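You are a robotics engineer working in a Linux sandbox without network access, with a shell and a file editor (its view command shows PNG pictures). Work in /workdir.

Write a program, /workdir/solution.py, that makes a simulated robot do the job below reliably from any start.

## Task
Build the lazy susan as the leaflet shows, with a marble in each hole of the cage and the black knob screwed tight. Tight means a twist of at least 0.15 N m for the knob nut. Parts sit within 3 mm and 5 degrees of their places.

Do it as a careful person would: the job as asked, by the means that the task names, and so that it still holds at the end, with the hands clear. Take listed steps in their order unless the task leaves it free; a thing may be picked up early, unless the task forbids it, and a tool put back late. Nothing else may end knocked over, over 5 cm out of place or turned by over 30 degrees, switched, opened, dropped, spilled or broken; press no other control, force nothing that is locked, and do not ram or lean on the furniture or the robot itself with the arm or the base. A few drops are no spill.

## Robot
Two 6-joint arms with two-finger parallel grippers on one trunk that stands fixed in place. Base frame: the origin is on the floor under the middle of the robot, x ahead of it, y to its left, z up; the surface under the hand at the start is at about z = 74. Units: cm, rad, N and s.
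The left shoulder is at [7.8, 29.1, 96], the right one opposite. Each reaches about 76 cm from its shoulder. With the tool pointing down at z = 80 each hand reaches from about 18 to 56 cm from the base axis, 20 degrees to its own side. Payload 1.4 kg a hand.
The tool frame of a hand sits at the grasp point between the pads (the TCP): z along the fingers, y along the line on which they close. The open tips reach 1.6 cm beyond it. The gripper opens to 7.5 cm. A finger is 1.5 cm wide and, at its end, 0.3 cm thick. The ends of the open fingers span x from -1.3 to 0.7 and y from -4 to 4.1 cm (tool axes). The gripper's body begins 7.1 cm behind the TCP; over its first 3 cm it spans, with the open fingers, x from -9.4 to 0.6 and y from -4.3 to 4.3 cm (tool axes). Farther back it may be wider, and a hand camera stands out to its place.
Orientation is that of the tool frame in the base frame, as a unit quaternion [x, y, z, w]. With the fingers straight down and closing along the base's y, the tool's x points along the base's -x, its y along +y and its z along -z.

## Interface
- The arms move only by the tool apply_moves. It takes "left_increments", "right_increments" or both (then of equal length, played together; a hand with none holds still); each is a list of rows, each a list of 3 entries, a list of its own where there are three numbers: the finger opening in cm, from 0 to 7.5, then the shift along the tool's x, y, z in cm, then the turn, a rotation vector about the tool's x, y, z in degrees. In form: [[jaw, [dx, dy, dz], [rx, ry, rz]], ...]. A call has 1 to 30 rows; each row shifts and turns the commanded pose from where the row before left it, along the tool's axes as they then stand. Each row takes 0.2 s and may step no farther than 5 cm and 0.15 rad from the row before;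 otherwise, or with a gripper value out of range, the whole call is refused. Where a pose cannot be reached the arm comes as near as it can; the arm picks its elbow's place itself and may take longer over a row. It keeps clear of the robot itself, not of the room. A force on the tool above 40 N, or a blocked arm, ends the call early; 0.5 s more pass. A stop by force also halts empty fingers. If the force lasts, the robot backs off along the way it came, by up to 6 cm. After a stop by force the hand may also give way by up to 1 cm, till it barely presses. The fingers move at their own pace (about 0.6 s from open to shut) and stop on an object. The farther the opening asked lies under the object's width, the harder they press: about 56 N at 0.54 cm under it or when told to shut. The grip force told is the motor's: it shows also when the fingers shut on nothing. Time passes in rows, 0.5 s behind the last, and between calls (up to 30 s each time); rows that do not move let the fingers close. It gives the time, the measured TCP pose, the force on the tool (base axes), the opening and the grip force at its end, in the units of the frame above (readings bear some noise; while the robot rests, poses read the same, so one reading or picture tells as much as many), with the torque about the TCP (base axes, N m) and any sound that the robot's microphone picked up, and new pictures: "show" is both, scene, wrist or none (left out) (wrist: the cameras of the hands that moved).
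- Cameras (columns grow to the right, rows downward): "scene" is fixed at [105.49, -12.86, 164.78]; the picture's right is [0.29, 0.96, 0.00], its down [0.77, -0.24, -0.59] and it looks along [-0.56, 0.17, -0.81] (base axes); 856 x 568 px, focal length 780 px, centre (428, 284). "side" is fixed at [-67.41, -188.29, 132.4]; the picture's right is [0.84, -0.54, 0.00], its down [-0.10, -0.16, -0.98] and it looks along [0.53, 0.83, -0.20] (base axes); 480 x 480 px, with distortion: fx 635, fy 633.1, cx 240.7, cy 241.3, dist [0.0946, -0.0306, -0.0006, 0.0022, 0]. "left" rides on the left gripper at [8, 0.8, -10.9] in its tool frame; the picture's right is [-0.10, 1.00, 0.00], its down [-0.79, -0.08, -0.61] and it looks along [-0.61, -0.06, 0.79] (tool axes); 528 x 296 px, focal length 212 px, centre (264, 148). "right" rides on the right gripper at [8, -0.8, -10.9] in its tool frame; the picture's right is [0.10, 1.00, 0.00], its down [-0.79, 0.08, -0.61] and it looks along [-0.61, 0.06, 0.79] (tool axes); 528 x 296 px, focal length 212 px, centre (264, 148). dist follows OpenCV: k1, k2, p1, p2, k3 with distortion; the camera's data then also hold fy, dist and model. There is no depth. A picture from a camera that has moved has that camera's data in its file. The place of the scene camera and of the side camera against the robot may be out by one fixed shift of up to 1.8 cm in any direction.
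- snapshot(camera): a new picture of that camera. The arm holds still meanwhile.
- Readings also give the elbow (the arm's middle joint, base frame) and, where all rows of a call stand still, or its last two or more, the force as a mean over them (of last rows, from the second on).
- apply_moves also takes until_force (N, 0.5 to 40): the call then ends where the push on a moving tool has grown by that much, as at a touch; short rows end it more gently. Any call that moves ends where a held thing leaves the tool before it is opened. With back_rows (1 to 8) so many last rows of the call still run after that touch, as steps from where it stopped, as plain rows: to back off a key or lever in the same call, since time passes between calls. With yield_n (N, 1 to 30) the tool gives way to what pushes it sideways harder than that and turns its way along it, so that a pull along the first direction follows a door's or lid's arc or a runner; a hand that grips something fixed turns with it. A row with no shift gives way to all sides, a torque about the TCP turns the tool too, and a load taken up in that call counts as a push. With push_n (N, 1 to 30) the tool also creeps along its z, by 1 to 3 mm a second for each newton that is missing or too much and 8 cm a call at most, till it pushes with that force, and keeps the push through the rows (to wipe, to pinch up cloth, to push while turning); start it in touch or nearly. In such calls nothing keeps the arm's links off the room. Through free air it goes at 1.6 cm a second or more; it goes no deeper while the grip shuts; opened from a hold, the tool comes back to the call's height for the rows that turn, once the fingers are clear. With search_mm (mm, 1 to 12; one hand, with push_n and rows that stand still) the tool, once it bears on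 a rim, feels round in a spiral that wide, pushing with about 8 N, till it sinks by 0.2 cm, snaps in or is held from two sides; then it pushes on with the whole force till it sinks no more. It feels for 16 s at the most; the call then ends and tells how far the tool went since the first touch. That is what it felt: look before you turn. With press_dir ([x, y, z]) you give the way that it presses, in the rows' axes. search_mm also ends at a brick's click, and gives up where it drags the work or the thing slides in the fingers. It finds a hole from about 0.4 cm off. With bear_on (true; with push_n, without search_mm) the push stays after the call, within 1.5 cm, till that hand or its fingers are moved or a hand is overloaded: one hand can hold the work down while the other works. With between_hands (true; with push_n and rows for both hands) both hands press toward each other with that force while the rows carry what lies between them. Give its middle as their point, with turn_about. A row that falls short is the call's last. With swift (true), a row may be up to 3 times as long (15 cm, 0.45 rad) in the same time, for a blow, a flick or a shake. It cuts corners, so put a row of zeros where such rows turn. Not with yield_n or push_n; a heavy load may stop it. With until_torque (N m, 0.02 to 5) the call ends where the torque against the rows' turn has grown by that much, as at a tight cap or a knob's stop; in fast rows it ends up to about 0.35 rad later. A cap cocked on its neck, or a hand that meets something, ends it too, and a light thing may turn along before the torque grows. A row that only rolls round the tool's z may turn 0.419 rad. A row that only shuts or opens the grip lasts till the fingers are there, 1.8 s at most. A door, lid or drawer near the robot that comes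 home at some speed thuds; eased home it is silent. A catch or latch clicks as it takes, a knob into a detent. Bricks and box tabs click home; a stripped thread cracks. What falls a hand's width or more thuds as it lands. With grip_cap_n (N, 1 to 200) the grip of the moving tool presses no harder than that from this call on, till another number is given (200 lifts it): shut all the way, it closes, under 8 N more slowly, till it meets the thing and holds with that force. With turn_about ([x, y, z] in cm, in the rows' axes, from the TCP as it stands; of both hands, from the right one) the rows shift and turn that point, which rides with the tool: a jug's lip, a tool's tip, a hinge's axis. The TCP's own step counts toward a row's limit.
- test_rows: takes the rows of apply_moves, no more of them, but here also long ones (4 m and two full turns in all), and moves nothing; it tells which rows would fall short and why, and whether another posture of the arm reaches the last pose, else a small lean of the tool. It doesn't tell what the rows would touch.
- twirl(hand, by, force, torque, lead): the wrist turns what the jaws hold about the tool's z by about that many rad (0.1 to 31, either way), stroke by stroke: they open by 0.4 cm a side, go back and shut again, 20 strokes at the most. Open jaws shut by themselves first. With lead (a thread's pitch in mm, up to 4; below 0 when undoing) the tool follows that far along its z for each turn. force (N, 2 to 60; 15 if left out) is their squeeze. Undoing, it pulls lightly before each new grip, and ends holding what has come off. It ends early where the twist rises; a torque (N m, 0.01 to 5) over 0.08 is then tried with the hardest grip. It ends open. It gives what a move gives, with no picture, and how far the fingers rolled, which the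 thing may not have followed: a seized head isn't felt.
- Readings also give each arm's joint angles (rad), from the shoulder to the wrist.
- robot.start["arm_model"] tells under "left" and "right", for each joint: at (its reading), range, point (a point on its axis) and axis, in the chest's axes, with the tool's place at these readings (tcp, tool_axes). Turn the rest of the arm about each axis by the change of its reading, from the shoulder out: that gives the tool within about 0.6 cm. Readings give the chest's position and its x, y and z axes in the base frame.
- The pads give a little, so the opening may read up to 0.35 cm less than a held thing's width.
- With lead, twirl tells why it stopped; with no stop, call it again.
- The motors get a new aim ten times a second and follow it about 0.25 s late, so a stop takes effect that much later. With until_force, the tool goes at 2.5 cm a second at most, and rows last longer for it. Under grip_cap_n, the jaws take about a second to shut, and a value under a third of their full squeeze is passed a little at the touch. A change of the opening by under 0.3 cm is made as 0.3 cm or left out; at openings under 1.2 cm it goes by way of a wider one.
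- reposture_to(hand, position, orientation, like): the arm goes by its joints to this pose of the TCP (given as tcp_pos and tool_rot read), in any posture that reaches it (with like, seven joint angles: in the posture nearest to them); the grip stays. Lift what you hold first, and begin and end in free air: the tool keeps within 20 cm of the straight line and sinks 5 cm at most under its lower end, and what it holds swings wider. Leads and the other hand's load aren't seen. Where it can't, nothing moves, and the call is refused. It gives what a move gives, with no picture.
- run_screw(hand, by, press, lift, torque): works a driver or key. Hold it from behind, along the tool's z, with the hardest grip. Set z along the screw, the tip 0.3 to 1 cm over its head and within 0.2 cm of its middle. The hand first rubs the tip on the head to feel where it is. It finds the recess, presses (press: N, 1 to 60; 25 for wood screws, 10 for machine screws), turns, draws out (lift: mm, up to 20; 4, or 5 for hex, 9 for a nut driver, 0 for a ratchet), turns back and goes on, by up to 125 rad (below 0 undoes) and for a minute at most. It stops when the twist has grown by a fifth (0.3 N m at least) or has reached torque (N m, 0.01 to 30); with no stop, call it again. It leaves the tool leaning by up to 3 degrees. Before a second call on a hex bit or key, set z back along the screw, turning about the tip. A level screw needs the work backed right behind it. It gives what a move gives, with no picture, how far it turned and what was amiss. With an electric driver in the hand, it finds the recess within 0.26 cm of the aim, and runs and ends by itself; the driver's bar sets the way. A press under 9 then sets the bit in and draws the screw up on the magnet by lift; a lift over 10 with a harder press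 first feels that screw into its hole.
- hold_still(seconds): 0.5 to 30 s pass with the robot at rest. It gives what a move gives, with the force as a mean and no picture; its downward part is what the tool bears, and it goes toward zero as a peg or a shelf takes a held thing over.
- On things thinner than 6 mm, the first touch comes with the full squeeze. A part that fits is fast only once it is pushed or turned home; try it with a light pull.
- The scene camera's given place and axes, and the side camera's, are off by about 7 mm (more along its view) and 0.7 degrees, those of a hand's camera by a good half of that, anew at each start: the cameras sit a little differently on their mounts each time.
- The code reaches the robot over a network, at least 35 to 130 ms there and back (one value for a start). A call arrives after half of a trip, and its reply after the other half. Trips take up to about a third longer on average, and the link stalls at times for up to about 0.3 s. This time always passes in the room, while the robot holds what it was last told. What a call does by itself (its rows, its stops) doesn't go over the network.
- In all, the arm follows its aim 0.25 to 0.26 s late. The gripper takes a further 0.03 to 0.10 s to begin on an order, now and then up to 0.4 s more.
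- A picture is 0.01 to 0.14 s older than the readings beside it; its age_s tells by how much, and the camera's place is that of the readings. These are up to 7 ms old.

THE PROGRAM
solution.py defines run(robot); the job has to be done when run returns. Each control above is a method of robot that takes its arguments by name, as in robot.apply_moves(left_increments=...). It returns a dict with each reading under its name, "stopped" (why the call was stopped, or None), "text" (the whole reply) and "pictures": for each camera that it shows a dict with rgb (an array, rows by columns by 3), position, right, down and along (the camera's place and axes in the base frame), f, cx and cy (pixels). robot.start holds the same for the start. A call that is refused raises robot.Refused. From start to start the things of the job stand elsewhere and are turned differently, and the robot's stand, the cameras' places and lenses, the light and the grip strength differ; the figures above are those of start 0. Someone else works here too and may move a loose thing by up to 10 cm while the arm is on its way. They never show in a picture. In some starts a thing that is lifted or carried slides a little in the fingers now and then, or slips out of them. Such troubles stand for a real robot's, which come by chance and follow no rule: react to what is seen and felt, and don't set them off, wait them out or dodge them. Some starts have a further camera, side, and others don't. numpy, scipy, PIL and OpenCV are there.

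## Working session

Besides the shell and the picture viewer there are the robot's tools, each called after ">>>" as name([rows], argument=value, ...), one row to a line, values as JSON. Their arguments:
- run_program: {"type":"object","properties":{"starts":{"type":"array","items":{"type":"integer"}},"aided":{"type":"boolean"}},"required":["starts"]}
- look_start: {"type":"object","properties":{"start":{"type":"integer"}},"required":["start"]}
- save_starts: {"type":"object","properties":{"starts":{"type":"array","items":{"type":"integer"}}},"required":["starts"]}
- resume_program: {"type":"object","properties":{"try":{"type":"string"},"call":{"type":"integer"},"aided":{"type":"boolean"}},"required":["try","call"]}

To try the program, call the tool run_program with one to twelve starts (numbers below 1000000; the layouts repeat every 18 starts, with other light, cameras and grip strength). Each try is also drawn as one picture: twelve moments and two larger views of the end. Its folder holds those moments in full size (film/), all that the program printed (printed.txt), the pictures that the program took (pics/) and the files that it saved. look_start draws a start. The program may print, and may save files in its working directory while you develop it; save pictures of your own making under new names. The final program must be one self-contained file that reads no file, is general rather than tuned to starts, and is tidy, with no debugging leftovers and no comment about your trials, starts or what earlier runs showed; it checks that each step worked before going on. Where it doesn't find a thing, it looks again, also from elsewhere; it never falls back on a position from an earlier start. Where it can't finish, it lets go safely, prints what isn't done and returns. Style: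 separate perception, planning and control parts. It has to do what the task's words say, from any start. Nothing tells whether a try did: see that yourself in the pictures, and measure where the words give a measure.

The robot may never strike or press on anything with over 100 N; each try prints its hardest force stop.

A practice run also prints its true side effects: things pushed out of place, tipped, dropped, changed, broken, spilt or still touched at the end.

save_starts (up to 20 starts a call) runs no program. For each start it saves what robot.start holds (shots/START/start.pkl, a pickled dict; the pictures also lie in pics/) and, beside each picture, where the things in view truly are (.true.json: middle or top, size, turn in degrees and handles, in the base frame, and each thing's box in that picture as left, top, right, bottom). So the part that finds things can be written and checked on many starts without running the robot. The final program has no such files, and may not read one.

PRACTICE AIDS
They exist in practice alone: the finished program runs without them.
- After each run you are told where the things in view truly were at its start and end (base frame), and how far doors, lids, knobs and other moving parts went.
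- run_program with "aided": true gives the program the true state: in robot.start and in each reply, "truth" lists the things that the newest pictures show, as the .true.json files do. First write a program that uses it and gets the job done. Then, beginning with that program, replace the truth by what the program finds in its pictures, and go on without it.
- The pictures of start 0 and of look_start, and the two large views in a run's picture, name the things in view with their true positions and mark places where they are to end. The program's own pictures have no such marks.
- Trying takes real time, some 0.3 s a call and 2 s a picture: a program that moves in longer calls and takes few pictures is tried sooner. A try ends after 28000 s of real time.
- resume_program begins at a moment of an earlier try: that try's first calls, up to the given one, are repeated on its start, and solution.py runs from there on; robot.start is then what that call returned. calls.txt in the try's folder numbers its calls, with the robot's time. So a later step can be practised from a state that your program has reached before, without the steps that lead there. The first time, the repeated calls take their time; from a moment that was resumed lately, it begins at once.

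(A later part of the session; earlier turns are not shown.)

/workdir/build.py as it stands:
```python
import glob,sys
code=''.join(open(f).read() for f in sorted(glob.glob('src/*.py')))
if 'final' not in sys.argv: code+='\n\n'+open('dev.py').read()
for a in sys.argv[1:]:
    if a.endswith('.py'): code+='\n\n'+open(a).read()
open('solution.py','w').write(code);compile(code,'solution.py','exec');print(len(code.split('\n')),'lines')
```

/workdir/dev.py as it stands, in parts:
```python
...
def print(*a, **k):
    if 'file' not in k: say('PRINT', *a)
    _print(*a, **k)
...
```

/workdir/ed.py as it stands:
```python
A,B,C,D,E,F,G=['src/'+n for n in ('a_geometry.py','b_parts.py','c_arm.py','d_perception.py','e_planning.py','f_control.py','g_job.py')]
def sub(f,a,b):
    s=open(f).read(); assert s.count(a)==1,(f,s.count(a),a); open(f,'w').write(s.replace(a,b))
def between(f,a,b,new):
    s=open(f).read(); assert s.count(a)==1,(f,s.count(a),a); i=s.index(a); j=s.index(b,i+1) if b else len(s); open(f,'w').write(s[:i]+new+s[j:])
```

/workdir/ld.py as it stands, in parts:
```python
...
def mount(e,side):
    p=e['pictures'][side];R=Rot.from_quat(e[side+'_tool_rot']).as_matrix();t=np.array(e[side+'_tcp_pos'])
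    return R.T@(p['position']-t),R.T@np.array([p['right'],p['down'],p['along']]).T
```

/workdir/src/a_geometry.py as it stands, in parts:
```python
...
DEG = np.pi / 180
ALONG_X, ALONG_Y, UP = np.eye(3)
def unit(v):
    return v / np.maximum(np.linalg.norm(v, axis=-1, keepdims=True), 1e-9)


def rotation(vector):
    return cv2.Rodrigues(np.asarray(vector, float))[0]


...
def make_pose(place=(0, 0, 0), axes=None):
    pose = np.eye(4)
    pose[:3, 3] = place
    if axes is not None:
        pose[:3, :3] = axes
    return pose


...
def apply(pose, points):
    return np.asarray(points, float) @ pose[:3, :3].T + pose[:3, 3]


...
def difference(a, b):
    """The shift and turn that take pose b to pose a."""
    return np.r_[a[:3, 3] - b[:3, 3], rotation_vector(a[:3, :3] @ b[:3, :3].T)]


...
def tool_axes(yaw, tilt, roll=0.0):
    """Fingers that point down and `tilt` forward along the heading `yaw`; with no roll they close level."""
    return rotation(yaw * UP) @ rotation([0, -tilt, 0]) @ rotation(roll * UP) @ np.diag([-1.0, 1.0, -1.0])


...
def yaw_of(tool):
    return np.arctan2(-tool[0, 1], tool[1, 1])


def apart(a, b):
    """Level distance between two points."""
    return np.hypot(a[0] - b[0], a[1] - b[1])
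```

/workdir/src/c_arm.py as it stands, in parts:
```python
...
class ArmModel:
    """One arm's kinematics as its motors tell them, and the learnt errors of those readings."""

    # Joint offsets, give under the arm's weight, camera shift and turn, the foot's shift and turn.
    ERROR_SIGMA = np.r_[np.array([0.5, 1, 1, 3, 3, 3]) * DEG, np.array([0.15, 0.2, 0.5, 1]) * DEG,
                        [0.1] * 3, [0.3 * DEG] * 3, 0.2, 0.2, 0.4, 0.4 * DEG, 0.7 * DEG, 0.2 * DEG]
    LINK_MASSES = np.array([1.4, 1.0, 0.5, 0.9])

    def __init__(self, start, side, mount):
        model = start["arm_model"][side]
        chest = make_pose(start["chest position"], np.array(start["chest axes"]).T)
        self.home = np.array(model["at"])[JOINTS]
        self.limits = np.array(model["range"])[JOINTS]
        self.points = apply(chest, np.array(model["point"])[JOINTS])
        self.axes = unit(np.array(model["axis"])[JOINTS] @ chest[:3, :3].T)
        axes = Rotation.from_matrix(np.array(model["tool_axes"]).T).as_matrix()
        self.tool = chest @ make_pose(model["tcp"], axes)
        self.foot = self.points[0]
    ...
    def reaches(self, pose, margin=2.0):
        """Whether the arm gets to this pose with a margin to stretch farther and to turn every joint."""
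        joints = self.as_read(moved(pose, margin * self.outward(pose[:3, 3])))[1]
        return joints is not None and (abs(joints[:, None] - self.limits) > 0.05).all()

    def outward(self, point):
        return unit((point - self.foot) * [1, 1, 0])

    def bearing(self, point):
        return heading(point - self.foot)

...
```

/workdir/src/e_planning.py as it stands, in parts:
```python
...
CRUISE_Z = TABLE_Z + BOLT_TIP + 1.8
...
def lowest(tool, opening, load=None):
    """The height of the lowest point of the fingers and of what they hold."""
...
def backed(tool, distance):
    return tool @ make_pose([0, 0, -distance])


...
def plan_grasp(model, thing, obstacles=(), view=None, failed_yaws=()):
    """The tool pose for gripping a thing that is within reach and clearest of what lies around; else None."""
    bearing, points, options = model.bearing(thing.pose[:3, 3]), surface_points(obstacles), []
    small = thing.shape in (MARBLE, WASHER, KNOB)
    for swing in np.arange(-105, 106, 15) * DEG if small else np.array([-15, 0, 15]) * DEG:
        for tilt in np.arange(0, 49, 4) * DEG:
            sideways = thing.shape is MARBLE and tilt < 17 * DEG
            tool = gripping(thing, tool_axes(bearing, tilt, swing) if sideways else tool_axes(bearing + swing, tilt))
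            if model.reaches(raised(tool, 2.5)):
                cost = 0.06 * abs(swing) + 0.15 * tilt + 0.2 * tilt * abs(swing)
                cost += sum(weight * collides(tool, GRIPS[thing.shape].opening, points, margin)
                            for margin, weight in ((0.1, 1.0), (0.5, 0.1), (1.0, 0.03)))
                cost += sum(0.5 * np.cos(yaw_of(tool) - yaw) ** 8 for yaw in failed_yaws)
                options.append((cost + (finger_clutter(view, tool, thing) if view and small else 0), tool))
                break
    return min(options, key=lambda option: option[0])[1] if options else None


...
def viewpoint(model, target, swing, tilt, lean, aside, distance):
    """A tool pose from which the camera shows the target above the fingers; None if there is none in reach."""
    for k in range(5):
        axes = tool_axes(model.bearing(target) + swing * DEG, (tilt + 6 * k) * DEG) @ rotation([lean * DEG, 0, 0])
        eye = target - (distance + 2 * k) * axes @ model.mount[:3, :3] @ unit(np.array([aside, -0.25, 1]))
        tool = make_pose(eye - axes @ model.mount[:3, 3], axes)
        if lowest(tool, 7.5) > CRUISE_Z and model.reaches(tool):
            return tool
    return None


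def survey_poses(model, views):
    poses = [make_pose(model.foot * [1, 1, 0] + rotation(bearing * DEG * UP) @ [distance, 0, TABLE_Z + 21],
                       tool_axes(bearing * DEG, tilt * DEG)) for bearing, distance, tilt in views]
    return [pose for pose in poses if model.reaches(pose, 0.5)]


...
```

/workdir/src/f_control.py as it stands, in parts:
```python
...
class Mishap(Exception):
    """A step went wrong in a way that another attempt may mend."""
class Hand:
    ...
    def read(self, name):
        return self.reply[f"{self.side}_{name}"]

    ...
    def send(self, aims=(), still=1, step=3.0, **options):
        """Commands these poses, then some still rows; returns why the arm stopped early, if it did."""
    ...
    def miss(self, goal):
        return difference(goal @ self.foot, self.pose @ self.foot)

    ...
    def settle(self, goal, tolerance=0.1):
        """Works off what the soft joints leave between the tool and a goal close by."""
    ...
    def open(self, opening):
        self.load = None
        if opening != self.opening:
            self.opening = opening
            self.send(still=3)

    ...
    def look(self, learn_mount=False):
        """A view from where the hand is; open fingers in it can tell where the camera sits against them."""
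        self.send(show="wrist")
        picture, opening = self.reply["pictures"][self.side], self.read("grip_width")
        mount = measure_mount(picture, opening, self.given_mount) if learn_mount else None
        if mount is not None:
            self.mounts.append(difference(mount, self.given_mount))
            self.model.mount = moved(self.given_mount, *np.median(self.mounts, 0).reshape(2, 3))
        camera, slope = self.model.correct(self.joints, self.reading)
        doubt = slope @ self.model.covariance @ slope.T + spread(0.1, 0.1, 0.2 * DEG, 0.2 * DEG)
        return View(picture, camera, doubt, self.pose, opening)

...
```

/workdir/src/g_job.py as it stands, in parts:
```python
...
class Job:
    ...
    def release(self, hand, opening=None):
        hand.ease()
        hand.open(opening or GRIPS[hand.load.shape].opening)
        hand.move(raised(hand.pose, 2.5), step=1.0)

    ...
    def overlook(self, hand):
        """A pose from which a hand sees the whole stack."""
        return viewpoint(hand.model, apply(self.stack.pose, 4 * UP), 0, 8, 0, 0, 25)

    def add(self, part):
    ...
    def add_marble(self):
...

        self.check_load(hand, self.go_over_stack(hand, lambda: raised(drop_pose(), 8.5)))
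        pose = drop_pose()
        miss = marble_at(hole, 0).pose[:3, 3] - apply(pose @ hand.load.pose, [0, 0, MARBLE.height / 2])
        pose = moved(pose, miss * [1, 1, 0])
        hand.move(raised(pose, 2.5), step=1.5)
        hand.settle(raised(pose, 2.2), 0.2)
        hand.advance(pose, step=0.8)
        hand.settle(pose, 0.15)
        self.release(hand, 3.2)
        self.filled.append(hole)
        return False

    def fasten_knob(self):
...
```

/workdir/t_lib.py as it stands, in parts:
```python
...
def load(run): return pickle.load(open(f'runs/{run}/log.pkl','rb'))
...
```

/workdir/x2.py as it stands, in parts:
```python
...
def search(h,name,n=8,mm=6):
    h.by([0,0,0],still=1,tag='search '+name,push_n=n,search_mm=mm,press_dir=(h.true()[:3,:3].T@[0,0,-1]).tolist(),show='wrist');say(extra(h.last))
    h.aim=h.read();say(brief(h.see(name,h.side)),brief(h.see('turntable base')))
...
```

```bash
cd /workdir && cat > b2.py <<'EOF'
import pickle,re,numpy as np
np.set_printoptions(precision=1,suppress=True)
out=pickle.load(open('runs/020_start1/b.pkl','rb'))
for z,y,sw,t,text,poses in out:
    m=re.search(r'\(row (\d+): ([^;]*)',text)
    if not m: print(z,y,sw,t,'ok',text[:40]); continue
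    P=poses[int(m[1])-1]
    f=lambda v:(P@np.r_[v,1])[:3]
    print(z,y,sw,t,'x=%.0f'%P[0,3],m[2][-22:],'cam',f([8,-.8,-10.9]),'wr',f([-4.4,0,-17]))
EOF
python b2.py
```

```text
76 -34 0 0 x=19  meet the robot's body cam [ 11.1 -32.4  86.9] wr [ 23.2 -35.3  93. ]
76 -34 0 30 x=30  meet the robot's body cam [ 17.7 -32.8  81.4] wr [ 25.4 -33.2  92.9]
76 -34 -60 0 x=22  meet the robot's body cam [ 19.  -26.5  86.9] wr [ 23.2 -38.2  93. ]
76 -34 50 0 x=20  meet the robot's body cam [ 13.8 -39.1  86.9] wr [ 23.6 -31.5  93. ]
76 -24 0 0 x=19  meet the robot's body cam [ 12.1 -28.1  86.9] wr [ 23.  -22.2  93. ]
76 -24 0 30 x=30  meet the robot's body cam [ 18.2 -27.8  81.4] wr [ 25.5 -25.1  92.9]
76 -24 -60 0 x=20  meet the robot's body cam [ 13.1 -19.8  86.9] wr [ 23.5 -26.6  93. ]
76 -24 50 0 x=22  meet the robot's body cam [ 20.1 -31.8  86.9] wr [ 23.5 -19.9  93. ]
76 -14 0 0 x=21  meet the robot's body cam [ 16.1 -20.4  86.9] wr [ 24.  -10.8  93. ]
76 -14 0 30 x=28  meet the robot's body cam [ 18.5 -21.9  81.4] wr [ 24.2 -16.8  92.9]
76 -14 -60 0 x=17  meet the robot's body cam [  9.  -14.2  86.9] wr [ 21.4 -14.3  93. ]
76 -14 50 0 x=22  meet the robot's body cam [ 23.5 -21.9  86.9] wr [21.6 -9.6 93. ]
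76 -5 0 0 x=21  meet the robot's body cam [ 17.6 -12.3  86.9] wr [23.3 -1.2 93. ]
76 -5 0 30 x=25  meet the robot's body cam [ 18.1 -15.3  81.4] wr [22.2 -8.7 92.9]
76 -5 -60 0 x=17  meet the robot's body cam [ 9.1 -6.7 86.9] wr [21.4 -4.5 93. ]
76 -5 50 0 x=24  meet the robot's body cam [ 26.7 -12.6  86.9] wr [22.9 -0.7 93. ]
76 3 0 0 x=22  meet the robot's body cam [19.2 -4.5 86.9] wr [23.9  7.  93. ]
76 3 0 30 x=23  meet the robot's body cam [18.  -8.4 81.4] wr [20.9 -1.2 92.9]
76 3 -60 0 x=17  meet the robot's body cam [ 9.3  0.6 86.9] wr [21.3  3.9 93. ]
76 3 50 0 x=25  meet the robot's body cam [28.5 -4.2 86.9] wr [23.5  7.1 93. ]
86 -34 0 0 x=21  meet the robot's body cam [ 13.1 -32.7  96.9] wr [ 25.3 -35.1 103. ]
86 -34 0 30 x=25  meet the robot's body cam [ 12.7 -32.2  91.4] wr [ 20.4 -33.  102.9]
86 -34 -60 0 x=20  meet the robot's body cam [ 17.3 -26.4  96.9] wr [ 21.1 -38.3 103. ]
86 -34 50 0 x=19  meet the robot's body cam [ 12.7 -39.   96.9] wr [ 22.7 -31.6 103. ]
86 -24 0 0 x=21  meet the robot's body cam [ 13.9 -27.7  96.9] wr [ 25.1 -22.4 103. ]
86 -24 0 30 x=25  meet the robot's body cam [ 13.4 -28.5  91.4] wr [ 20.5 -25.4 102.9]
86 -24 -60 0 x=19  meet the robot's body cam [ 12.  -20.   96.9] wr [ 22.6 -26.5 103. ]
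86 -24 50 0 x=20  meet the robot's body cam [ 18.5 -31.9  96.9] wr [ 21.3 -19.8 103. ]
86 -14 0 0 x=19  meet the robot's body cam [ 14.6 -20.7  96.9] wr [ 21.8 -10.6 103. ]
86 -14 0 30 x=19  meet the robot's body cam [ 11.8 -24.1  91.4] wr [ 16.  -17.6 102.9]
86 -14 -60 0 x=17  meet the robot's body cam [  9.  -14.2  96.9] wr [ 21.4 -14.3 103. ]
86 -14 50 0 x=20  meet the robot's body cam [ 22.  -21.8  96.9] wr [ 19.3  -9.7 103. ]
86 -5 0 0 x=20  meet the robot's body cam [ 16.8 -12.4  96.9] wr [ 22.1  -1.2 103. ]
86 -5 0 30 x=20  meet the robot's body cam [ 14.6 -16.2  91.4] wr [ 17.7  -9.1 102.9]
86 -5 -60 0 x=17  meet the robot's body cam [ 9.1 -6.7 96.9] wr [ 21.4  -4.5 103. ]
86 -5 50 0 x=20  meet the robot's body cam [ 23.6 -12.2  96.9] wr [ 18.4  -0.9 103. ]
86 3 0 0 x=20  meet the robot's body cam [17.6 -4.7 96.9] wr [ 21.7   7.1 103. ]
86 3 0 30 x=20  meet the robot's body cam [15.9 -8.7 91.4] wr [ 18.2  -1.3 102.9]
86 3 -60 0 x=17  meet the robot's body cam [ 9.3  0.6 96.9] wr [ 21.3   3.9 103. ]
86 3 50 0 x=20  meet the robot's body cam [24.3 -3.8 96.9] wr [ 18.    6.9 103. ]
94 -34 0 0 x=16  meet the robot's body cam [  8.3 -31.8 104.9] wr [ 20.1 -35.6 111. ]
94 -34 0 30 x=25  meet the robot's body cam [ 12.7 -32.2  99.4] wr [ 20.4 -33.  110.9]
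94 -34 -60 0 x=16  meet the robot's body cam [ 14.1 -26.2 104.9] wr [ 16.6 -38.4 111. ]
94 -34 50 0 x=15  meet the robot's body cam [  8.2 -38.2 104.9] wr [ 19.  -32.1 111. ]
94 -24 0 0 x=15  meet the robot's body cam [  8.8 -29.1 104.9] wr [ 18.7 -21.6 111. ]
94 -24 0 30 x=25  meet the robot's body cam [ 13.4 -28.5  99.4] wr [ 20.5 -25.4 110.9]
94 -24 -60 0 x=15  meet the robot's body cam [  7.5 -21.2 104.9] wr [ 18.9 -25.9 111. ]
94 -24 50 0 x=14  meet the robot's body cam [ 14.4 -32.  104.9] wr [ 14.2 -19.6 111. ]
94 -14 0 0 ok every row is in reach
94 -14 0 30 x=18  meet the robot's body cam [ 11.2 -24.4  99.4] wr [ 15.2 -17.8 110.9]
94 -14 -60 0 ok every row is in reach
94 -14 50 0 ok every row is in reach
94 -5 0 0 ok every row is in reach
94 -5 0 30 ok every row is in reach
94 -5 -60 0 ok every row is in reach
94 -5 50 0 ok every row is in reach
94 3 0 0 ok every row is in reach
94 3 0 30 ok every row is in reach
94 3 -60 0 ok every row is in reach
94 3 50 0 ok every row is in reach
```

```bash
cd /workdir && cat > b3.py <<'EOF'
import pickle,re,numpy as np
np.set_printoptions(precision=1,suppress=True)
exec(''.join(open('src/'+f).read() for f in ('a_geometry.py','b_parts.py','c_arm.py')))
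for k in (0,1,2,7):
    st=pickle.load(open(f'shots/{k}/start.pkl','rb')); print(ArmModel(st,'right',np.eye(4)).foot, st['chest position'])
foot=ArmModel(st,'right',np.eye(4)).foot
out=pickle.load(open('runs/020_start1/b.pkl','rb'))
H=np.array([[0,4.5,0],[0,-4.5,0],[1,7,-7],[1,-7,-7],[-7,6,-8],[-7,-6,-8],[9.5,0,-10.5]])
def ok(P):
    p=apply(P,H); low=p[:,2]<86.5
    return (p[low,0]>17).all() and (apart(p[p[:,2]<103].T,foot)>8).all()
d=[]
for z,y,sw,t,text,poses in out:
    m=re.search(r'\(row (\d+): ([^;]*)',text)
    x=poses[int(m[1])-1][0,3] if m else 7
    mine=next((P[0,3] for P in poses if not ok(P)),7)
    d.append(mine-x)
print(np.array(d).reshape(15,4).astype(int).tolist())
EOF
python b3.py
```

```text
[  6.  -30.   91.9] [-0.0, 0.01, 96.02]
[  6.  -30.   91.9] [0.01, 0.0, 96.0]
[  6.  -30.   91.9] [0.02, -0.0, 96.01]
[  6.  -30.   91.9] [-0.01, -0.01, 95.99]
[[4, 0, 1, 1], [3, 0, 2, 1], [1, -1, 2, 1], [2, 0, 1, 0], [1, 2, 2, 0], [2, 2, 1, 0], [1, 1, 0, 1], [1, 1, 0, 1], [0, 0, 0, 1], [1, 1, 0, 1], [-5, 2, 3, 3], [-7, 1, 3, 3], [0, 2, 0, 0], [0, 0, 0, 0], [0, 0, 0, 0]]
```

```bash
cd /workdir && cat > p2.py <<'EOF'
from ed import *
sub(C,'''    def outward(self, point):''','''    def clears_body(self, pose):
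        """Whether the hand keeps off the arm's own column and off the beam that carries both arms."""
        corners = apply(pose, self.HAND_CORNERS) - self.foot
        by_beam, by_column = corners[corners[:, 2] < -5.4], corners[corners[:, 2] < 15]
        return (by_beam[:, 0] > 11).all() and (np.hypot(*by_column.T[:2]) > 7.5).all()

    def outward(self, point):''')
sub(C,'''    LINK_MASSES = np.array([1.4, 1.0, 0.5, 0.9])
''','''    LINK_MASSES = np.array([1.4, 1.0, 0.5, 0.9])
    HAND_CORNERS = [[x, side * y, z] for side in (-1, 1)
                    for x, y, z in [(0, 4.5, 0), (1, 7, -7), (-7, 6, -8), (9.5, 0, -10.5)]]
''')
sub(E,'''                cost += sum(0.5 * np.cos(yaw_of(tool) - yaw) ** 8 for yaw in failed_yaws)
''','''                cost += sum(0.5 * np.cos(yaw_of(tool) - yaw) ** 8 for yaw in failed_yaws)
                cost += sum(0.3 * (not model.clears_body(backed(tool, distance))) for distance in (0, 9.5))
''')
sub(E,'''    for k in range(5):
        axes = tool_axes(model.bearing(target) + swing * DEG, (tilt + 6 * k) * DEG) @ rotation([lean * DEG, 0, 0])
        eye = target - (distance + 2 * k) * axes @ model.mount[:3, :3] @ unit(np.array([aside, -0.25, 1]))
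        tool = make_pose(eye - axes @ model.mount[:3, 3], axes)
        if lowest(tool, 7.5) > CRUISE_Z and model.reaches(tool):
''','''    for k in (0, 1, -1, 2, -2, 3, -3, 4):
        axes = tool_axes(model.bearing(target) + swing * DEG, (tilt + 6 * k) * DEG) @ rotation([lean * DEG, 0, 0])
        eye = target - (distance + 2 * max(k, 0)) * axes @ model.mount[:3, :3] @ unit(np.array([aside, -0.25, 1]))
        tool = make_pose(eye - axes @ model.mount[:3, 3], axes)
        if lowest(tool, 7.5) > CRUISE_Z and model.clears_body(tool) and model.reaches(tool):
''')
sub(E,'''    return [pose for pose in poses if model.reaches(pose, 0.5)]''','''    return [pose for pose in poses if model.clears_body(pose) and model.reaches(pose, 0.5)]''')
sub(G,'''        return viewpoint(hand.model, apply(self.stack.pose, 4 * UP), 0, 8, 0, 0, 25)
''','''        pose = viewpoint(hand.model, apply(self.stack.pose, 4 * UP), 0, 8, 0, 0, 25)
        if pose is None:
            raise Mishap(f"the stack is out of the {hand.side} hand's reach")
        return pose
''')
sub(G,'''        hand.settle(pose, 0.15)
        self.release(hand, 3.2)
''','''        hand.settle(pose, 0.15)
        if np.linalg.norm(hand.miss(pose)[:2]) > 0.6:
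            raise Mishap("the marble didn't get over its hole")
        self.release(hand, 3.2)
''')
sub(F,'''        self.send(show="wrist")
''','''        self.send(show="wrist")
        if not self.load and np.linalg.norm(difference(self.aim, self.reading)[3:]) > 2 * DEG:
            self.aim = self.reading
''')
EOF
python p2.py && python build.py && cat t6.py && python t6.py | tail -30
```

```text
1716 lines
import pickle,time
exec(open('solution.py').read().split('# ---- development hooks')[0])
np.set_printoptions(precision=2,suppress=True,linewidth=200)
class R: start=pickle.load(open('shots/0/start.pkl','rb'))
J=Job(R)
f=lambda ps:[None if p is None else (*p[:3,3].round().astype(int).tolist(),round(np.arccos(-p[2,2])/DEG)) for p in ps]
for h in J.hands:
    M=h.model;print(h.side,M.foot,[len(survey_poses(M,v)) for v in SURVEY_ROUNDS])
    print('rest',[M.reaches(rest_pose(M,np.array(c,float))) for c in ([40,0,74],[35,-12,74],[35,12,74],[30,-22,74],[30,22,74])])
    for tgt in ([35,-2,76],[58,1,76],[47,-17,76]):
        print(tgt,f([viewpoint(M,np.array(tgt,float),*v) for v in CALIBRATION_VIEWS]))
    print('site',f([viewpoint(M,J.centre+o,0,12,0,0,35) for o in SITE_VIEWS]))
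M=J.hands[0].model
for sh,p in ((BASE,[58.5,1,74]),(BUSH,[65.5,-37,74.6]),(BUSH,[65.5,-52,74.6]),(CAGE,[62,-20,74.6]),(WASHER,[58,-52,74.6]),(MARBLE,[53,-45,74.6]),(MARBLE,[27,-25,74]),(KNOB,[51,-50,74.6]),(KNOB,[24,-50,74])):
    t0=time.time();g=plan_grasp(M,Thing(sh,upright(p),None));print(sh.name,p,None if g is None else (g[:3,3],round(yaw_of(g)/DEG),round(np.arccos(-g[2,2])/DEG),round(lowest(g,GRIPS[sh].opening),2)),round(time.time()-t0,2))
right [  6.   -29.99  91.93] [4, 4]
rest [np.True_, np.True_, np.True_, np.True_, np.True_]
[35, -2, 76] [(28, -9, 93, 15), (35, -9, 92, 10), (20, -6, 89, 15), (26, -6, 90, 25), (26, -12, 88, 35), (31, -11, 90, 25), (33, -17, 90, 15), (32, -1, 90, 0), (34, -4, 88, 0)]
[58, 1, 76] [(47, -6, 93, 21), (53, -15, 93, 28), (43, 0, 89, 15), (46, -3, 90, 29), (47, -6, 88, 35), (50, -8, 90, 29), (53, -13, 90, 15), None, (50, -4, 91, 18)]
[47, -17, 76] [(38, -21, 93, 15), (43, -23, 92, 10), (32, -14, 89, 15), (38, -17, 90, 25), (34, -22, 88, 35), (39, -23, 90, 25), (39, -29, 90, 15), (45, -15, 90, 0), (45, -18, 88, 0)]
site [(31, -17, 93, 12), (34, 4, 93, 12), (26, -8, 93, 12)]
left [ 6.   30.01 91.93] [4, 4]
rest [np.True_, np.True_, np.True_, np.True_, np.True_]
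[35, -2, 76] [(29, 6, 93, 15), (28, -1, 92, 10), (34, 13, 90, 15), (32, 7, 90, 25), (26, 8, 88, 35), (27, 3, 90, 25), (20, 3, 89, 15), (36, 0, 90, 0), (34, 0, 88, 0)]
[58, 1, 76] [(47, 8, 94, 21), (45, -1, 93, 22), (52, 15, 90, 15), (52, 9, 90, 25), (46, 8, 88, 35), (49, 3, 90, 25), (43, 1, 89, 15), None, (50, 6, 91, 18)]
[47, -17, 76] [(39, -7, 94, 21), (31, -14, 93, 28), (44, 0, 90, 21), (42, -5, 90, 29), (38, -6, 88, 35), (37, -10, 91, 29), (33, -12, 89, 15), None, (39, -7, 92, 24)]
site [(34, -4, 93, 12), (31, 17, 93, 12), (26, 8, 93, 12)]
base [58.5, 1, 74] (array([58.47,  0.98, 79.97]), 31, 36, np.float64(78.42)) 0.15
bush [65.5, -37, 74.6] (array([ 65.46, -37.  ,  78.77]), -7, 32, np.float64(77.19)) 0.15
bush [65.5, -52, 74.6] (array([ 65.47, -51.99,  78.77]), -20, 44, np.float64(77.28)) 0.18
cage [62, -20, 74.6] (array([ 61.55, -20.08,  77.04]), 10, 24, np.float64(75.41)) 0.11
washer [58, -52, 74.6] (array([ 57.48, -51.78,  76.3 ]), -23, 24, np.float64(74.67)) 0.81
marble [53, -45, 74.6] (array([ 52.84, -44.95,  76.53]), -18, 8, np.float64(74.91)) 0.14
marble [27, -25, 74] (array([ 26.95, -25.01,  75.95]), 13, 0, np.float64(74.37)) 0.05
knob [51, -50, 74.6] (array([ 50.85, -49.93,  78.43]), -24, 8, np.float64(76.8)) 0.15
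knob [24, -50, 74] (array([ 23.97, -49.96,  77.78]), -48, 0, np.float64(76.2)) 0.05
```

```bash
cd /workdir; python build.py
```

```text
1716 lines
```

>>> run_program(starts=[4,5,6,7,8,9,10,11], aided=true)

```text
start 4: the program ran to its end; ended at 893 s after 500 calls; force stops 0; side effects: none; picture: runs/021_start4/film.png
truly, at the start (base frame, cm): turntable base middle [57.5, -4.9, 78.8], turned -87.0 degrees; bush middle [65.5, -42.0, 77.3], turned -90.0 degrees; marble cage middle [62.0, -30.0, 75.6], turned -90.0 degrees; marble middle [50.5, -25.0, 75.9], turned 180.0 degrees; marble middle [50.5, -29.8, 75.9], turned 180.0 degrees; marble middle [31.3, -34.4, 75.1], turned -133.0 degrees; marble middle [39.7, -28.3, 75.1], turned 171.0 degrees; marble middle [45.7, -25.0, 75.9], turned 17.0 degrees; marble middle [48.2, -47.4, 75.1], turned 77.0 degrees; turntable top middle [54.9, 27.2, 76.2], turned -84.0 degrees; thick washer middle [58.0, -42.0, 75.0], turned -90.0 degrees; knob nut middle [43.9, -39.1, 76.6], turned -5.0 degrees; yellow t-shirt middle [51.7, -63.7, 76.3], its own corners (two of the hem, then the upper outer ends) [[53.7, -72.5, 74.2], [59.6, -65.5, 75.5], [60.5, -58.1, 75.1], [41.6, -67.1, 74.1]], the middle of its top edge [55.0, -52.9, 75.4], 24% lying open; turntable tray middle [54.9, 27.2, 74.7], turned -84.0 degrees; marble tray middle [56.5, -33.5, 75.0], turned -90.0 degrees
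truly, at the end (base frame, cm): turntable base middle [29.5, 0.0, 78.8], turned -87.0 degrees; bush middle [29.5, 0.0, 78.7], turned -27.0 degrees; marble cage middle [29.6, 0.1, 77.0], turned -39.0 degrees; marble middle [30.7, 6.2, 77.1], turned -178.0 degrees; marble middle [34.5, -3.9, 77.1], turned -154.0 degrees; marble middle [28.6, -6.1, 77.1], turned -49.0 degrees; marble middle [24.8, 4.1, 77.1], turned -133.0 degrees; marble middle [35.5, 2.3, 77.1], turned 57.0 degrees; marble middle [23.7, -2.2, 77.1], turned -175.0 degrees; turntable top middle [29.5, 0.0, 79.8], turned -130.0 degrees; thick washer middle [58.0, -42.0, 75.0], turned -90.0 degrees; knob nut middle [43.9, -39.1, 76.6], turned -5.0 degrees; turntable tray middle [54.9, 27.1, 74.7], turned -84.0 degrees; marble tray middle [56.5, -33.5, 75.0], turned -90.0 degrees
Trying again: the fingers met something beside the marble.
Stopped: no washer is to be found within reach. Not done: the washer on the bolt, the knob screwed tight.

start 5: the program ran to its end; ended at 839 s after 487 calls; force stops 0; side effects: none; picture: runs/021_start5/film.png
truly, at the start (base frame, cm): turntable base middle [50.6, -5.1, 78.8], turned 15.0 degrees; bush middle [65.5, -47.0, 77.3], turned -90.0 degrees; marble cage middle [62.0, -35.0, 75.6], turned -90.0 degrees; marble middle [39.6, -36.8, 75.1], turned 2.0 degrees; marble middle [50.5, -34.8, 75.9], turned 180.0 degrees; marble middle [52.1, -47.8, 75.7], turned -16.0 degrees; marble middle [40.2, -31.6, 75.1], turned -56.0 degrees; marble middle [50.9, -28.6, 76.2], turned -11.0 degrees; marble middle [45.8, -48.2, 75.7], turned -53.0 degrees; turntable top middle [54.7, 23.6, 76.2], turned -94.0 degrees; thick washer middle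 [58.0, -47.0, 75.0], turned -90.0 degrees; knob nut middle [23.6, -38.8, 76.0], turned 166.0 degrees; marble tray middle [56.5, -38.5, 75.0], turned -90.0 degrees; turntable tray middle [54.7, 23.6, 74.7], turned -94.0 degrees
truly, at the end (base frame, cm): turntable base middle [30.2, 0.3, 78.8], turned 16.0 degrees; bush middle [30.2, 0.4, 78.7], turned -23.0 degrees; marble cage middle [30.2, 0.4, 77.0], turned -33.0 degrees; marble middle [30.0, -5.8, 77.1], turned 14.0 degrees; marble middle [25.1, 3.8, 77.1], turned -112.0 degrees; marble middle [35.6, -2.9, 77.1], turned 49.0 degrees; marble middle [35.8, 3.2, 77.1], turned -4.0 degrees; marble middle [24.6, -2.5, 77.1], turned -41.0 degrees; marble middle [30.6, 6.7, 77.1], turned 78.0 degrees; turntable top middle [30.3, 0.3, 79.8], turned -137.0 degrees; thick washer middle [58.0, -47.0, 75.0], turned -90.0 degrees; knob nut middle [23.6, -38.8, 76.0], turned 166.0 degrees; turntable tray middle [54.7, 23.6, 74.7], turned -94.0 degrees; marble tray middle [56.5, -38.5, 75.0], turned -90.0 degrees
Stopped: no washer is to be found within reach. Not done: the washer on the bolt, the knob screwed tight.

start 6: the program ran to its end; ended at 1185 s after 659 calls; force stops 0; side effects: none; picture: runs/021_start6/film.png
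truly, at the start (base frame, cm): turntable base middle [48.9, -0.5, 78.8], turned 87.0 degrees; bush middle [65.5, -37.0, 77.3], turned -90.0 degrees; marble cage middle [62.0, -25.0, 75.6], turned -90.0 degrees; marble middle [47.2, -18.4, 76.2], turned 60.0 degrees; marble middle [39.5, -24.5, 75.1], turned 52.0 degrees; marble middle [43.7, -33.7, 75.7], turned -77.0 degrees; marble middle [39.4, -16.9, 75.1], turned -1.0 degrees; marble middle [45.7, -24.8, 75.9], turned 180.0 degrees; marble middle [50.8, -38.8, 75.7], turned 109.0 degrees; turntable top middle [54.4, 31.2, 76.2], turned -94.0 degrees; thick washer middle [58.0, -37.0, 75.0], turned -90.0 degrees; knob nut middle [36.1, -42.3, 76.0], turned -118.0 degrees; yellow t-shirt middle [51.7, -58.7, 76.3], its own corners (two of the hem, then the upper outer ends) [[53.7, -67.5, 74.2], [59.6, -60.5, 75.5], [60.5, -53.1, 75.1], [41.6, -62.1, 74.1]], the middle of its top edge [55.0, -47.9, 75.4], 24% lying open; turntable tray middle [54.4, 31.2, 74.7], turned -94.0 degrees; marble tray middle [56.5, -28.5, 75.0], turned -90.0 degrees
truly, at the end (base frame, cm): turntable base middle [30.0, -2.3, 78.8], turned 87.0 degrees; bush middle [30.1, -2.3, 78.7], turned -33.0 degrees; marble cage middle [30.1, -2.3, 77.0], turned -46.0 degrees; marble middle [36.3, -0.7, 77.1], turned 89.0 degrees; marble middle [31.9, 3.7, 77.1], turned 95.0 degrees; marble middle [28.3, -8.3, 77.1], turned -48.0 degrees; marble middle [34.6, -6.7, 77.1], turned 46.0 degrees; marble middle [25.9, 2.3, 77.1], turned -129.0 degrees; marble middle [24.1, -3.8, 77.1], turned 146.0 degrees; turntable top middle [30.2, -2.3, 79.8], turned -149.0 degrees; thick washer middle [58.0, -37.0, 75.0], turned -90.0 degrees; knob nut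 middle [36.1, -42.3, 76.0], turned -118.0 degrees; turntable tray middle [54.4, 31.2, 74.7], turned -94.0 degrees; marble tray middle [56.5, -28.5, 75.0], turned -90.0 degrees; yellow t-shirt middle [51.7, -58.7, 76.3], its own corners (two of the hem, then the upper outer ends) [[53.7, -67.5, 74.2], [59.6, -60.5, 75.5], [60.5, -53.1, 75.1], [41.6, -62.1, 74.1]], the middle of its top edge [55.1, -48.0, 75.4], 24% lying open
Trying again: the washer is no longer where it was.
Trying again: the fingers didn't close on the washer.
Stopped: no washer is to be found within reach. Not done: the washer on the bolt, the knob screwed tight.

start 7: the program ran to its end; ended at 912 s after 558 calls; force stops 0; side effects: none; picture: runs/021_start7/film.png
truly, at the start (base frame, cm): turntable base middle [59.2, 4.8, 78.8], turned -167.0 degrees; bush middle [65.5, -32.0, 77.3], turned -90.0 degrees; marble cage middle [62.0, -20.0, 75.6], turned -90.0 degrees; marble middle [50.5, -15.0, 75.9], turned 180.0 degrees; marble middle [50.5, -19.8, 75.9], turned 180.0 degrees; marble middle [50.5, -24.6, 75.9], turned 180.0 degrees; marble middle [46.0, -12.9, 76.2], turned -93.0 degrees; marble middle [39.3, -19.2, 75.1], turned 152.0 degrees; marble middle [39.5, -24.1, 75.1], turned -76.0 degrees; turntable top middle [56.7, 34.6, 76.2], turned -89.0 degrees; thick washer middle [58.0, -32.0, 75.0], turned -90.0 degrees; knob nut middle [45.8, -32.3, 76.6], turned 3.0 degrees; yellow t-shirt middle [51.7, -53.7, 76.3], its own corners (two of the hem, then the upper outer ends) [[53.7, -62.5, 74.2], [59.6, -55.5, 75.5], [60.5, -48.1, 75.1], [41.6, -57.1, 74.1]], the middle of its top edge [55.0, -42.9, 75.4], 24% lying open; turntable tray middle [56.7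, 34.6, 74.7], turned -89.0 degrees; marble tray middle [56.5, -23.5, 75.0], turned -90.0 degrees
truly, at the end (base frame, cm): turntable base middle [31.2, 0.1, 78.8], turned -169.0 degrees; bush middle [31.2, 0.1, 78.7], turned -39.0 degrees; marble cage middle [31.2, 0.1, 77.0], turned -50.0 degrees; marble middle [27.3, 5.0, 77.1], turned -156.0 degrees; marble middle [25.1, -0.9, 77.1], turned -82.0 degrees; marble middle [35.1, -4.7, 77.1], turned -138.0 degrees; marble middle [37.2, 1.1, 77.1], turned -52.0 degrees; marble middle [29.1, -5.7, 77.1], turned -168.0 degrees; marble middle [33.4, 5.9, 77.1], turned -33.0 degrees; turntable top middle [31.3, 0.1, 79.8], turned -145.0 degrees; thick washer middle [31.3, 0.1, 81.9], turned -56.0 degrees; knob nut middle [45.8, -32.3, 76.6], turned 3.0 degrees; turntable tray middle [56.7, 34.6, 74.7], turned -89.0 degrees; marble tray middle [56.5, -23.5, 75.0], turned -90.0 degrees; yellow t-shirt middle [51.7, -53.7, 76.3], its own corners (two of the hem, then the upper outer ends) [[53.7, -62.5, 74.2], [59.6, -55.5, 75.5], [60.5, -48.1, 75.1], [41.6, -57.1, 74.1]], the middle of its top edge [55.0, -42.9, 75.4], 24% lying open
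Trying again: the washer is no longer where it was.
Stopped: no washer is to be found within reach. Not done: the washer on the bolt, the knob screwed tight.

start 8: the program ran to its end; ended at 834 s after 507 calls; force stops 0; side effects: none; picture: runs/021_start8/film.png
truly, at the start (base frame, cm): turntable base middle [52.0, 1.0, 78.8], turned 101.0 degrees; bush middle [65.5, -37.0, 77.3], turned -90.0 degrees; marble cage middle [62.0, -25.0, 75.6], turned -90.0 degrees; marble middle [44.0, -22.4, 76.2], turned 0.0 degrees; marble middle [39.1, -24.8, 75.1], turned 130.0 degrees; marble middle [52.4, -38.7, 75.7], turned -9.0 degrees; marble middle [39.5, -19.7, 75.1], turned 46.0 degrees; marble middle [48.5, -24.4, 76.2], turned 165.0 degrees; marble middle [36.0, -29.8, 75.1], turned 53.0 degrees; turntable top middle [54.1, 27.3, 76.2], turned -90.0 degrees; thick washer middle [58.0, -37.0, 75.0], turned -90.0 degrees; knob nut middle [34.5, -36.4, 76.0], turned 99.0 degrees; yellow t-shirt middle [51.7, -58.6, 76.3], its own corners (two of the hem, then the upper outer ends) [[53.7, -67.5, 74.2], [59.6, -60.5, 75.5], [60.5, -53.1, 75.1], [41.6, -62.1, 74.1]], the middle of its top edge [55.0, -47.9, 75.4], 24% lying open; turntable tray middle [54.1, 27.3, 74.7], turned -90.0 degrees; marble tray middle [56.5, -28.5, 75.0], turned -90.0 degrees
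truly, at the end (base frame, cm): turntable base middle [30.0, -1.9, 78.8], turned 97.0 degrees; bush middle [30.1, -1.9, 78.7], turned -29.0 degrees; marble cage middle [30.0, -2.0, 77.0], turned -52.0 degrees; marble middle [33.8, -6.8, 77.1], turned -28.0 degrees; marble middle [36.1, -1.1, 77.1], turned 159.0 degrees; marble middle [27.7, -7.6, 77.1], turned -29.0 degrees; marble middle [26.2, 2.9, 77.1], turned 88.0 degrees; marble middle [24.0, -2.8, 77.1], turned -156.0 degrees; marble middle [32.3, 3.9, 77.1], turned 104.0 degrees; turntable top middle [30.0, -2.0, 79.8], turned -141.0 degrees; thick washer middle [58.0, -37.0, 75.0], turned -90.0 degrees; knob nut middle [34.5, -36.4, 76.0], turned 99.0 degrees; turntable tray middle [54.1, 27.3, 74.7], turned -90.0 degrees; marble tray middle [56.5, -28.5, 75.0], turned -90.0 degrees; yellow t-shirt middle [51.7, -58.6, 76.3], its own corners (two of the hem, then the upper outer ends) [[53.7, -67.5, 74.2], [59.6, -60.5, 75.5], [60.5, -53.1, 75.1], [41.6, -62.1, 74.1]], the middle of its top edge [55.0, -47.9, 75.4], 24% lying open
Stopped: no washer is to be found within reach. Not done: the washer on the bolt, the knob screwed tight.

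start 9: the program ran to its end; ended at 1187 s after 695 calls; force stops 0; side effects: none; picture: runs/021_start9/film.png
truly, at the start (base frame, cm): turntable base middle [57.3, -5.7, 78.8], turned 22.0 degrees; bush middle [65.5, -42.0, 77.3], turned -90.0 degrees; marble cage middle [62.0, -30.0, 75.6], turned -90.0 degrees; marble middle [46.0, -23.4, 76.2], turned 63.0 degrees; marble middle [51.0, -28.8, 76.2], turned -160.0 degrees; marble middle [39.2, -32.5, 75.1], turned -87.0 degrees; marble middle [39.5, -20.1, 75.1], turned 41.0 degrees; marble middle [45.7, -29.8, 75.9], turned 180.0 degrees; marble middle [50.5, -38.6, 75.7], turned -68.0 degrees; turntable top middle [55.4, 22.1, 76.2], turned -85.0 degrees; thick washer middle [58.0, -42.0, 75.0], turned -90.0 degrees; knob nut middle [44.6, -47.2, 76.0], turned -59.0 degrees; yellow t-shirt middle [51.7, -63.7, 76.3], its own corners (two of the hem, then the upper outer ends) [[53.7, -72.5, 74.2], [59.6, -65.5, 75.5], [60.5, -58.1, 75.1], [41.6, -67.1, 74.1]], the middle of its top edge [55.0, -52.9, 75.4], 24% lying open; turntable tray middle [55.4, 22.1, 74.7], turned -85.0 degrees; marble tray middle [56.5, -33.5, 75.0], turned -90.0 degrees
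truly, at the end (base frame, cm): turntable base middle [30.5, -2.3, 78.8], turned 22.0 degrees; bush middle [30.6, -2.3, 78.8], turned -28.0 degrees; marble cage middle [30.6, -2.3, 77.0], turned -41.0 degrees; marble middle [29.5, -8.3, 77.1], turned 86.0 degrees; marble middle [25.9, 1.9, 77.1], turned -134.0 degrees; marble middle [31.9, 3.9, 77.1], turned -32.0 degrees; marble middle [36.6, -0.2, 77.1], turned 70.0 degrees; marble middle [35.4, -6.3, 77.1], turned -142.0 degrees; marble middle [24.8, -4.2, 77.1], turned 42.0 degrees; turntable top middle [30.6, -2.4, 79.8], turned -128.0 degrees; thick washer middle [58.0, -42.0, 75.0], turned -90.0 degrees; knob nut middle [44.6, -47.2, 76.0], turned -59.0 degrees; turntable tray middle [55.4, 22.1, 74.7], turned -85.0 degrees; marble tray middle [56.5, -33.5, 75.0], turned -90.0 degrees; yellow t-shirt middle [51.7, -63.7, 76.3], its own corners (two of the hem, then the upper outer ends) [[53.7, -72.5, 74.2], [59.4, -65.4, 75.0], [60.5, -58.1, 75.1], [41.6, -67.1, 74.1]], the middle of its top edge [55.0, -52.9, 75.4], 24% lying open
truly, parts that move: brown carton front bottom flap turns from 90 (shut) to 0 (open) degrees: 0 at the start, 0 to 0 on the way, 0 at the end; brown carton right bottom flap turns from 90 (shut) to 0 (open) degrees: -0 at the start, -0 to -0 on the way, -0 at the end
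Trying again: the washer is no longer where it was.
Trying again: the washer is no longer where it was.
Stopped: no washer is to be found within reach. Not done: the washer on the bolt, the knob screwed tight.

start 10: the program ran to its end; ended at 849 s after 505 calls; force stops 0; side effects: none; picture: runs/021_start10/film.png
truly, at the start (base frame, cm): turntable base middle [47.4, -6.3, 78.8], turned -161.0 degrees; bush middle [65.5, -42.0, 77.3], turned -90.0 degrees; marble cage middle [62.0, -30.0, 75.6], turned -90.0 degrees; marble middle [50.5, -25.0, 75.9], turned 180.0 degrees; marble middle [36.2, -21.3, 75.1], turned 49.0 degrees; marble middle [39.3, -40.2, 75.1], turned 164.0 degrees; marble middle [39.2, -27.2, 75.1], turned -65.0 degrees; marble middle [48.6, -29.2, 76.2], turned 110.0 degrees; marble middle [50.5, -34.6, 75.9], turned 27.0 degrees; turntable top middle [55.1, 27.1, 76.2], turned -88.0 degrees; thick washer middle [58.0, -42.0, 75.0], turned -90.0 degrees; knob nut middle [51.0, -44.0, 76.6], turned 149.0 degrees; yellow t-shirt middle [51.7, -63.7, 76.3], its own corners (two of the hem, then the upper outer ends) [[53.7, -72.5, 74.2], [59.6, -65.5, 75.5], [60.5, -58.1, 75.1], [41.6, -67.1, 74.1]], the middle of its top edge [55.0, -52.9, 75.4], 24% lying open; turntable tray middle [55.1, 27.1, 74.7], turned -88.0 degrees; marble tray middle [56.5, -33.5, 75.0], turned -90.0 degrees
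truly, at the end (base frame, cm): turntable base middle [30.1, 1.4, 78.8], turned -161.0 degrees; bush middle [30.2, 1.4, 78.7], turned -22.0 degrees; marble cage middle [30.2, 1.5, 77.0], turned -37.0 degrees; marble middle [35.9, 4.0, 77.1], turned -171.0 degrees; marble middle [35.1, -2.2, 77.1], turned 135.0 degrees; marble middle [25.3, 5.2, 77.1], turned -121.0 degrees; marble middle [24.6, -0.9, 77.1], turned -53.0 degrees; marble middle [31.0, 7.7, 77.1], turned 163.0 degrees; marble middle [29.4, -4.7, 77.1], turned 44.0 degrees; turntable top middle [30.2, 1.5, 79.8], turned -136.0 degrees; thick washer middle [58.0, -42.0, 75.0], turned -90.0 degrees; knob nut middle [51.0, -44.0, 76.6], turned 149.0 degrees; marble tray middle [56.5, -33.5, 75.0], turned -90.0 degrees; turntable tray middle [55.2, 27.1, 74.7], turned -88.0 degrees
Stopped: no washer is to be found within reach. Not done: the washer on the bolt, the knob screwed tight.

start 11: the program ran to its end; ended at 1234 s after 741 calls; force stops 0; side effects: none; picture: runs/021_start11/film.png
truly, at the start (base frame, cm): turntable base middle [58.7, -8.1, 78.8], turned 95.0 degrees; bush middle [65.5, -42.0, 77.3], turned -90.0 degrees; marble cage middle [62.0, -30.0, 75.6], turned -90.0 degrees; marble middle [49.7, -32.4, 76.2], turned -30.0 degrees; marble middle [45.2, -25.9, 76.2], turned 49.0 degrees; marble middle [51.5, -52.0, 75.1], turned -167.0 degrees; marble middle [39.1, -29.1, 75.1], turned -67.0 degrees; marble middle [39.4, -22.9, 75.1], turned 82.0 degrees; marble middle [31.5, -45.2, 75.1], turned -135.0 degrees; turntable top middle [54.0, 25.2, 76.2], turned -89.0 degrees; thick washer middle [58.0, -42.0, 75.0], turned -90.0 degrees; knob nut middle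 [39.6, -39.2, 76.0], turned -1.0 degrees; yellow t-shirt middle [51.7, -63.7, 76.3], its own corners (two of the hem, then the upper outer ends) [[53.7, -72.5, 74.2], [59.6, -65.5, 75.5], [60.5, -58.1, 75.1], [41.6, -67.1, 74.1]], the middle of its top edge [55.0, -52.9, 75.4], 24% lying open; marble tray middle [56.5, -33.5, 75.0], turned -90.0 degrees; turntable tray middle [54.0, 25.2, 74.7], turned -89.0 degrees
truly, at the end (base frame, cm): turntable base middle [25.0, 2.2, 78.8], turned 94.0 degrees; bush middle [25.0, 2.2, 78.7], turned -17.0 degrees; marble cage middle [25.0, 2.2, 77.0], turned -29.0 degrees; marble middle [30.5, -0.6, 77.1], turned -35.0 degrees; marble middle [45.6, -25.0, 75.9], turned 49.0 degrees; marble middle [51.5, -52.0, 75.1], turned -167.0 degrees; marble middle [30.4, 5.5, 77.1], turned -11.0 degrees; marble middle [24.9, 8.4, 77.1], turned 139.0 degrees; marble middle [31.5, -45.2, 75.1], turned -135.0 degrees; turntable top middle [54.0, 25.2, 76.2], turned -89.0 degrees; thick washer middle [57.9, -42.0, 75.0], turned -90.0 degrees; knob nut middle [39.6, -39.2, 76.0], turned -1.0 degrees; marble tray middle [56.4, -33.5, 75.0], turned -90.0 degrees; turntable tray middle [54.0, 25.2, 74.7], turned -89.0 degrees
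Trying again: the right arm stopped: out of reach.
Trying again: the right arm stopped: out of reach.
Trying again: the right arm stopped: out of reach.
Trying again: the right arm stopped: out of reach.
Trying again: the right arm stopped: out of reach.
Trying again: the right arm stopped: out of reach.
Trying again: the right arm stopped: out of reach.
Trying again: the right arm stopped: out of reach.
Trying again: the right arm stopped: out of reach.
Trying again: the right arm stopped: out of reach.
Trying again: the right arm stopped: out of reach.
Trying again: the right arm stopped: out of reach.
Trying again: the right arm stopped: out of reach.
Stopped: 16 attempts weren't enough. Not done: a marble in each hole, the top on the marbles, the washer on the bolt, the knob screwed tight.
```

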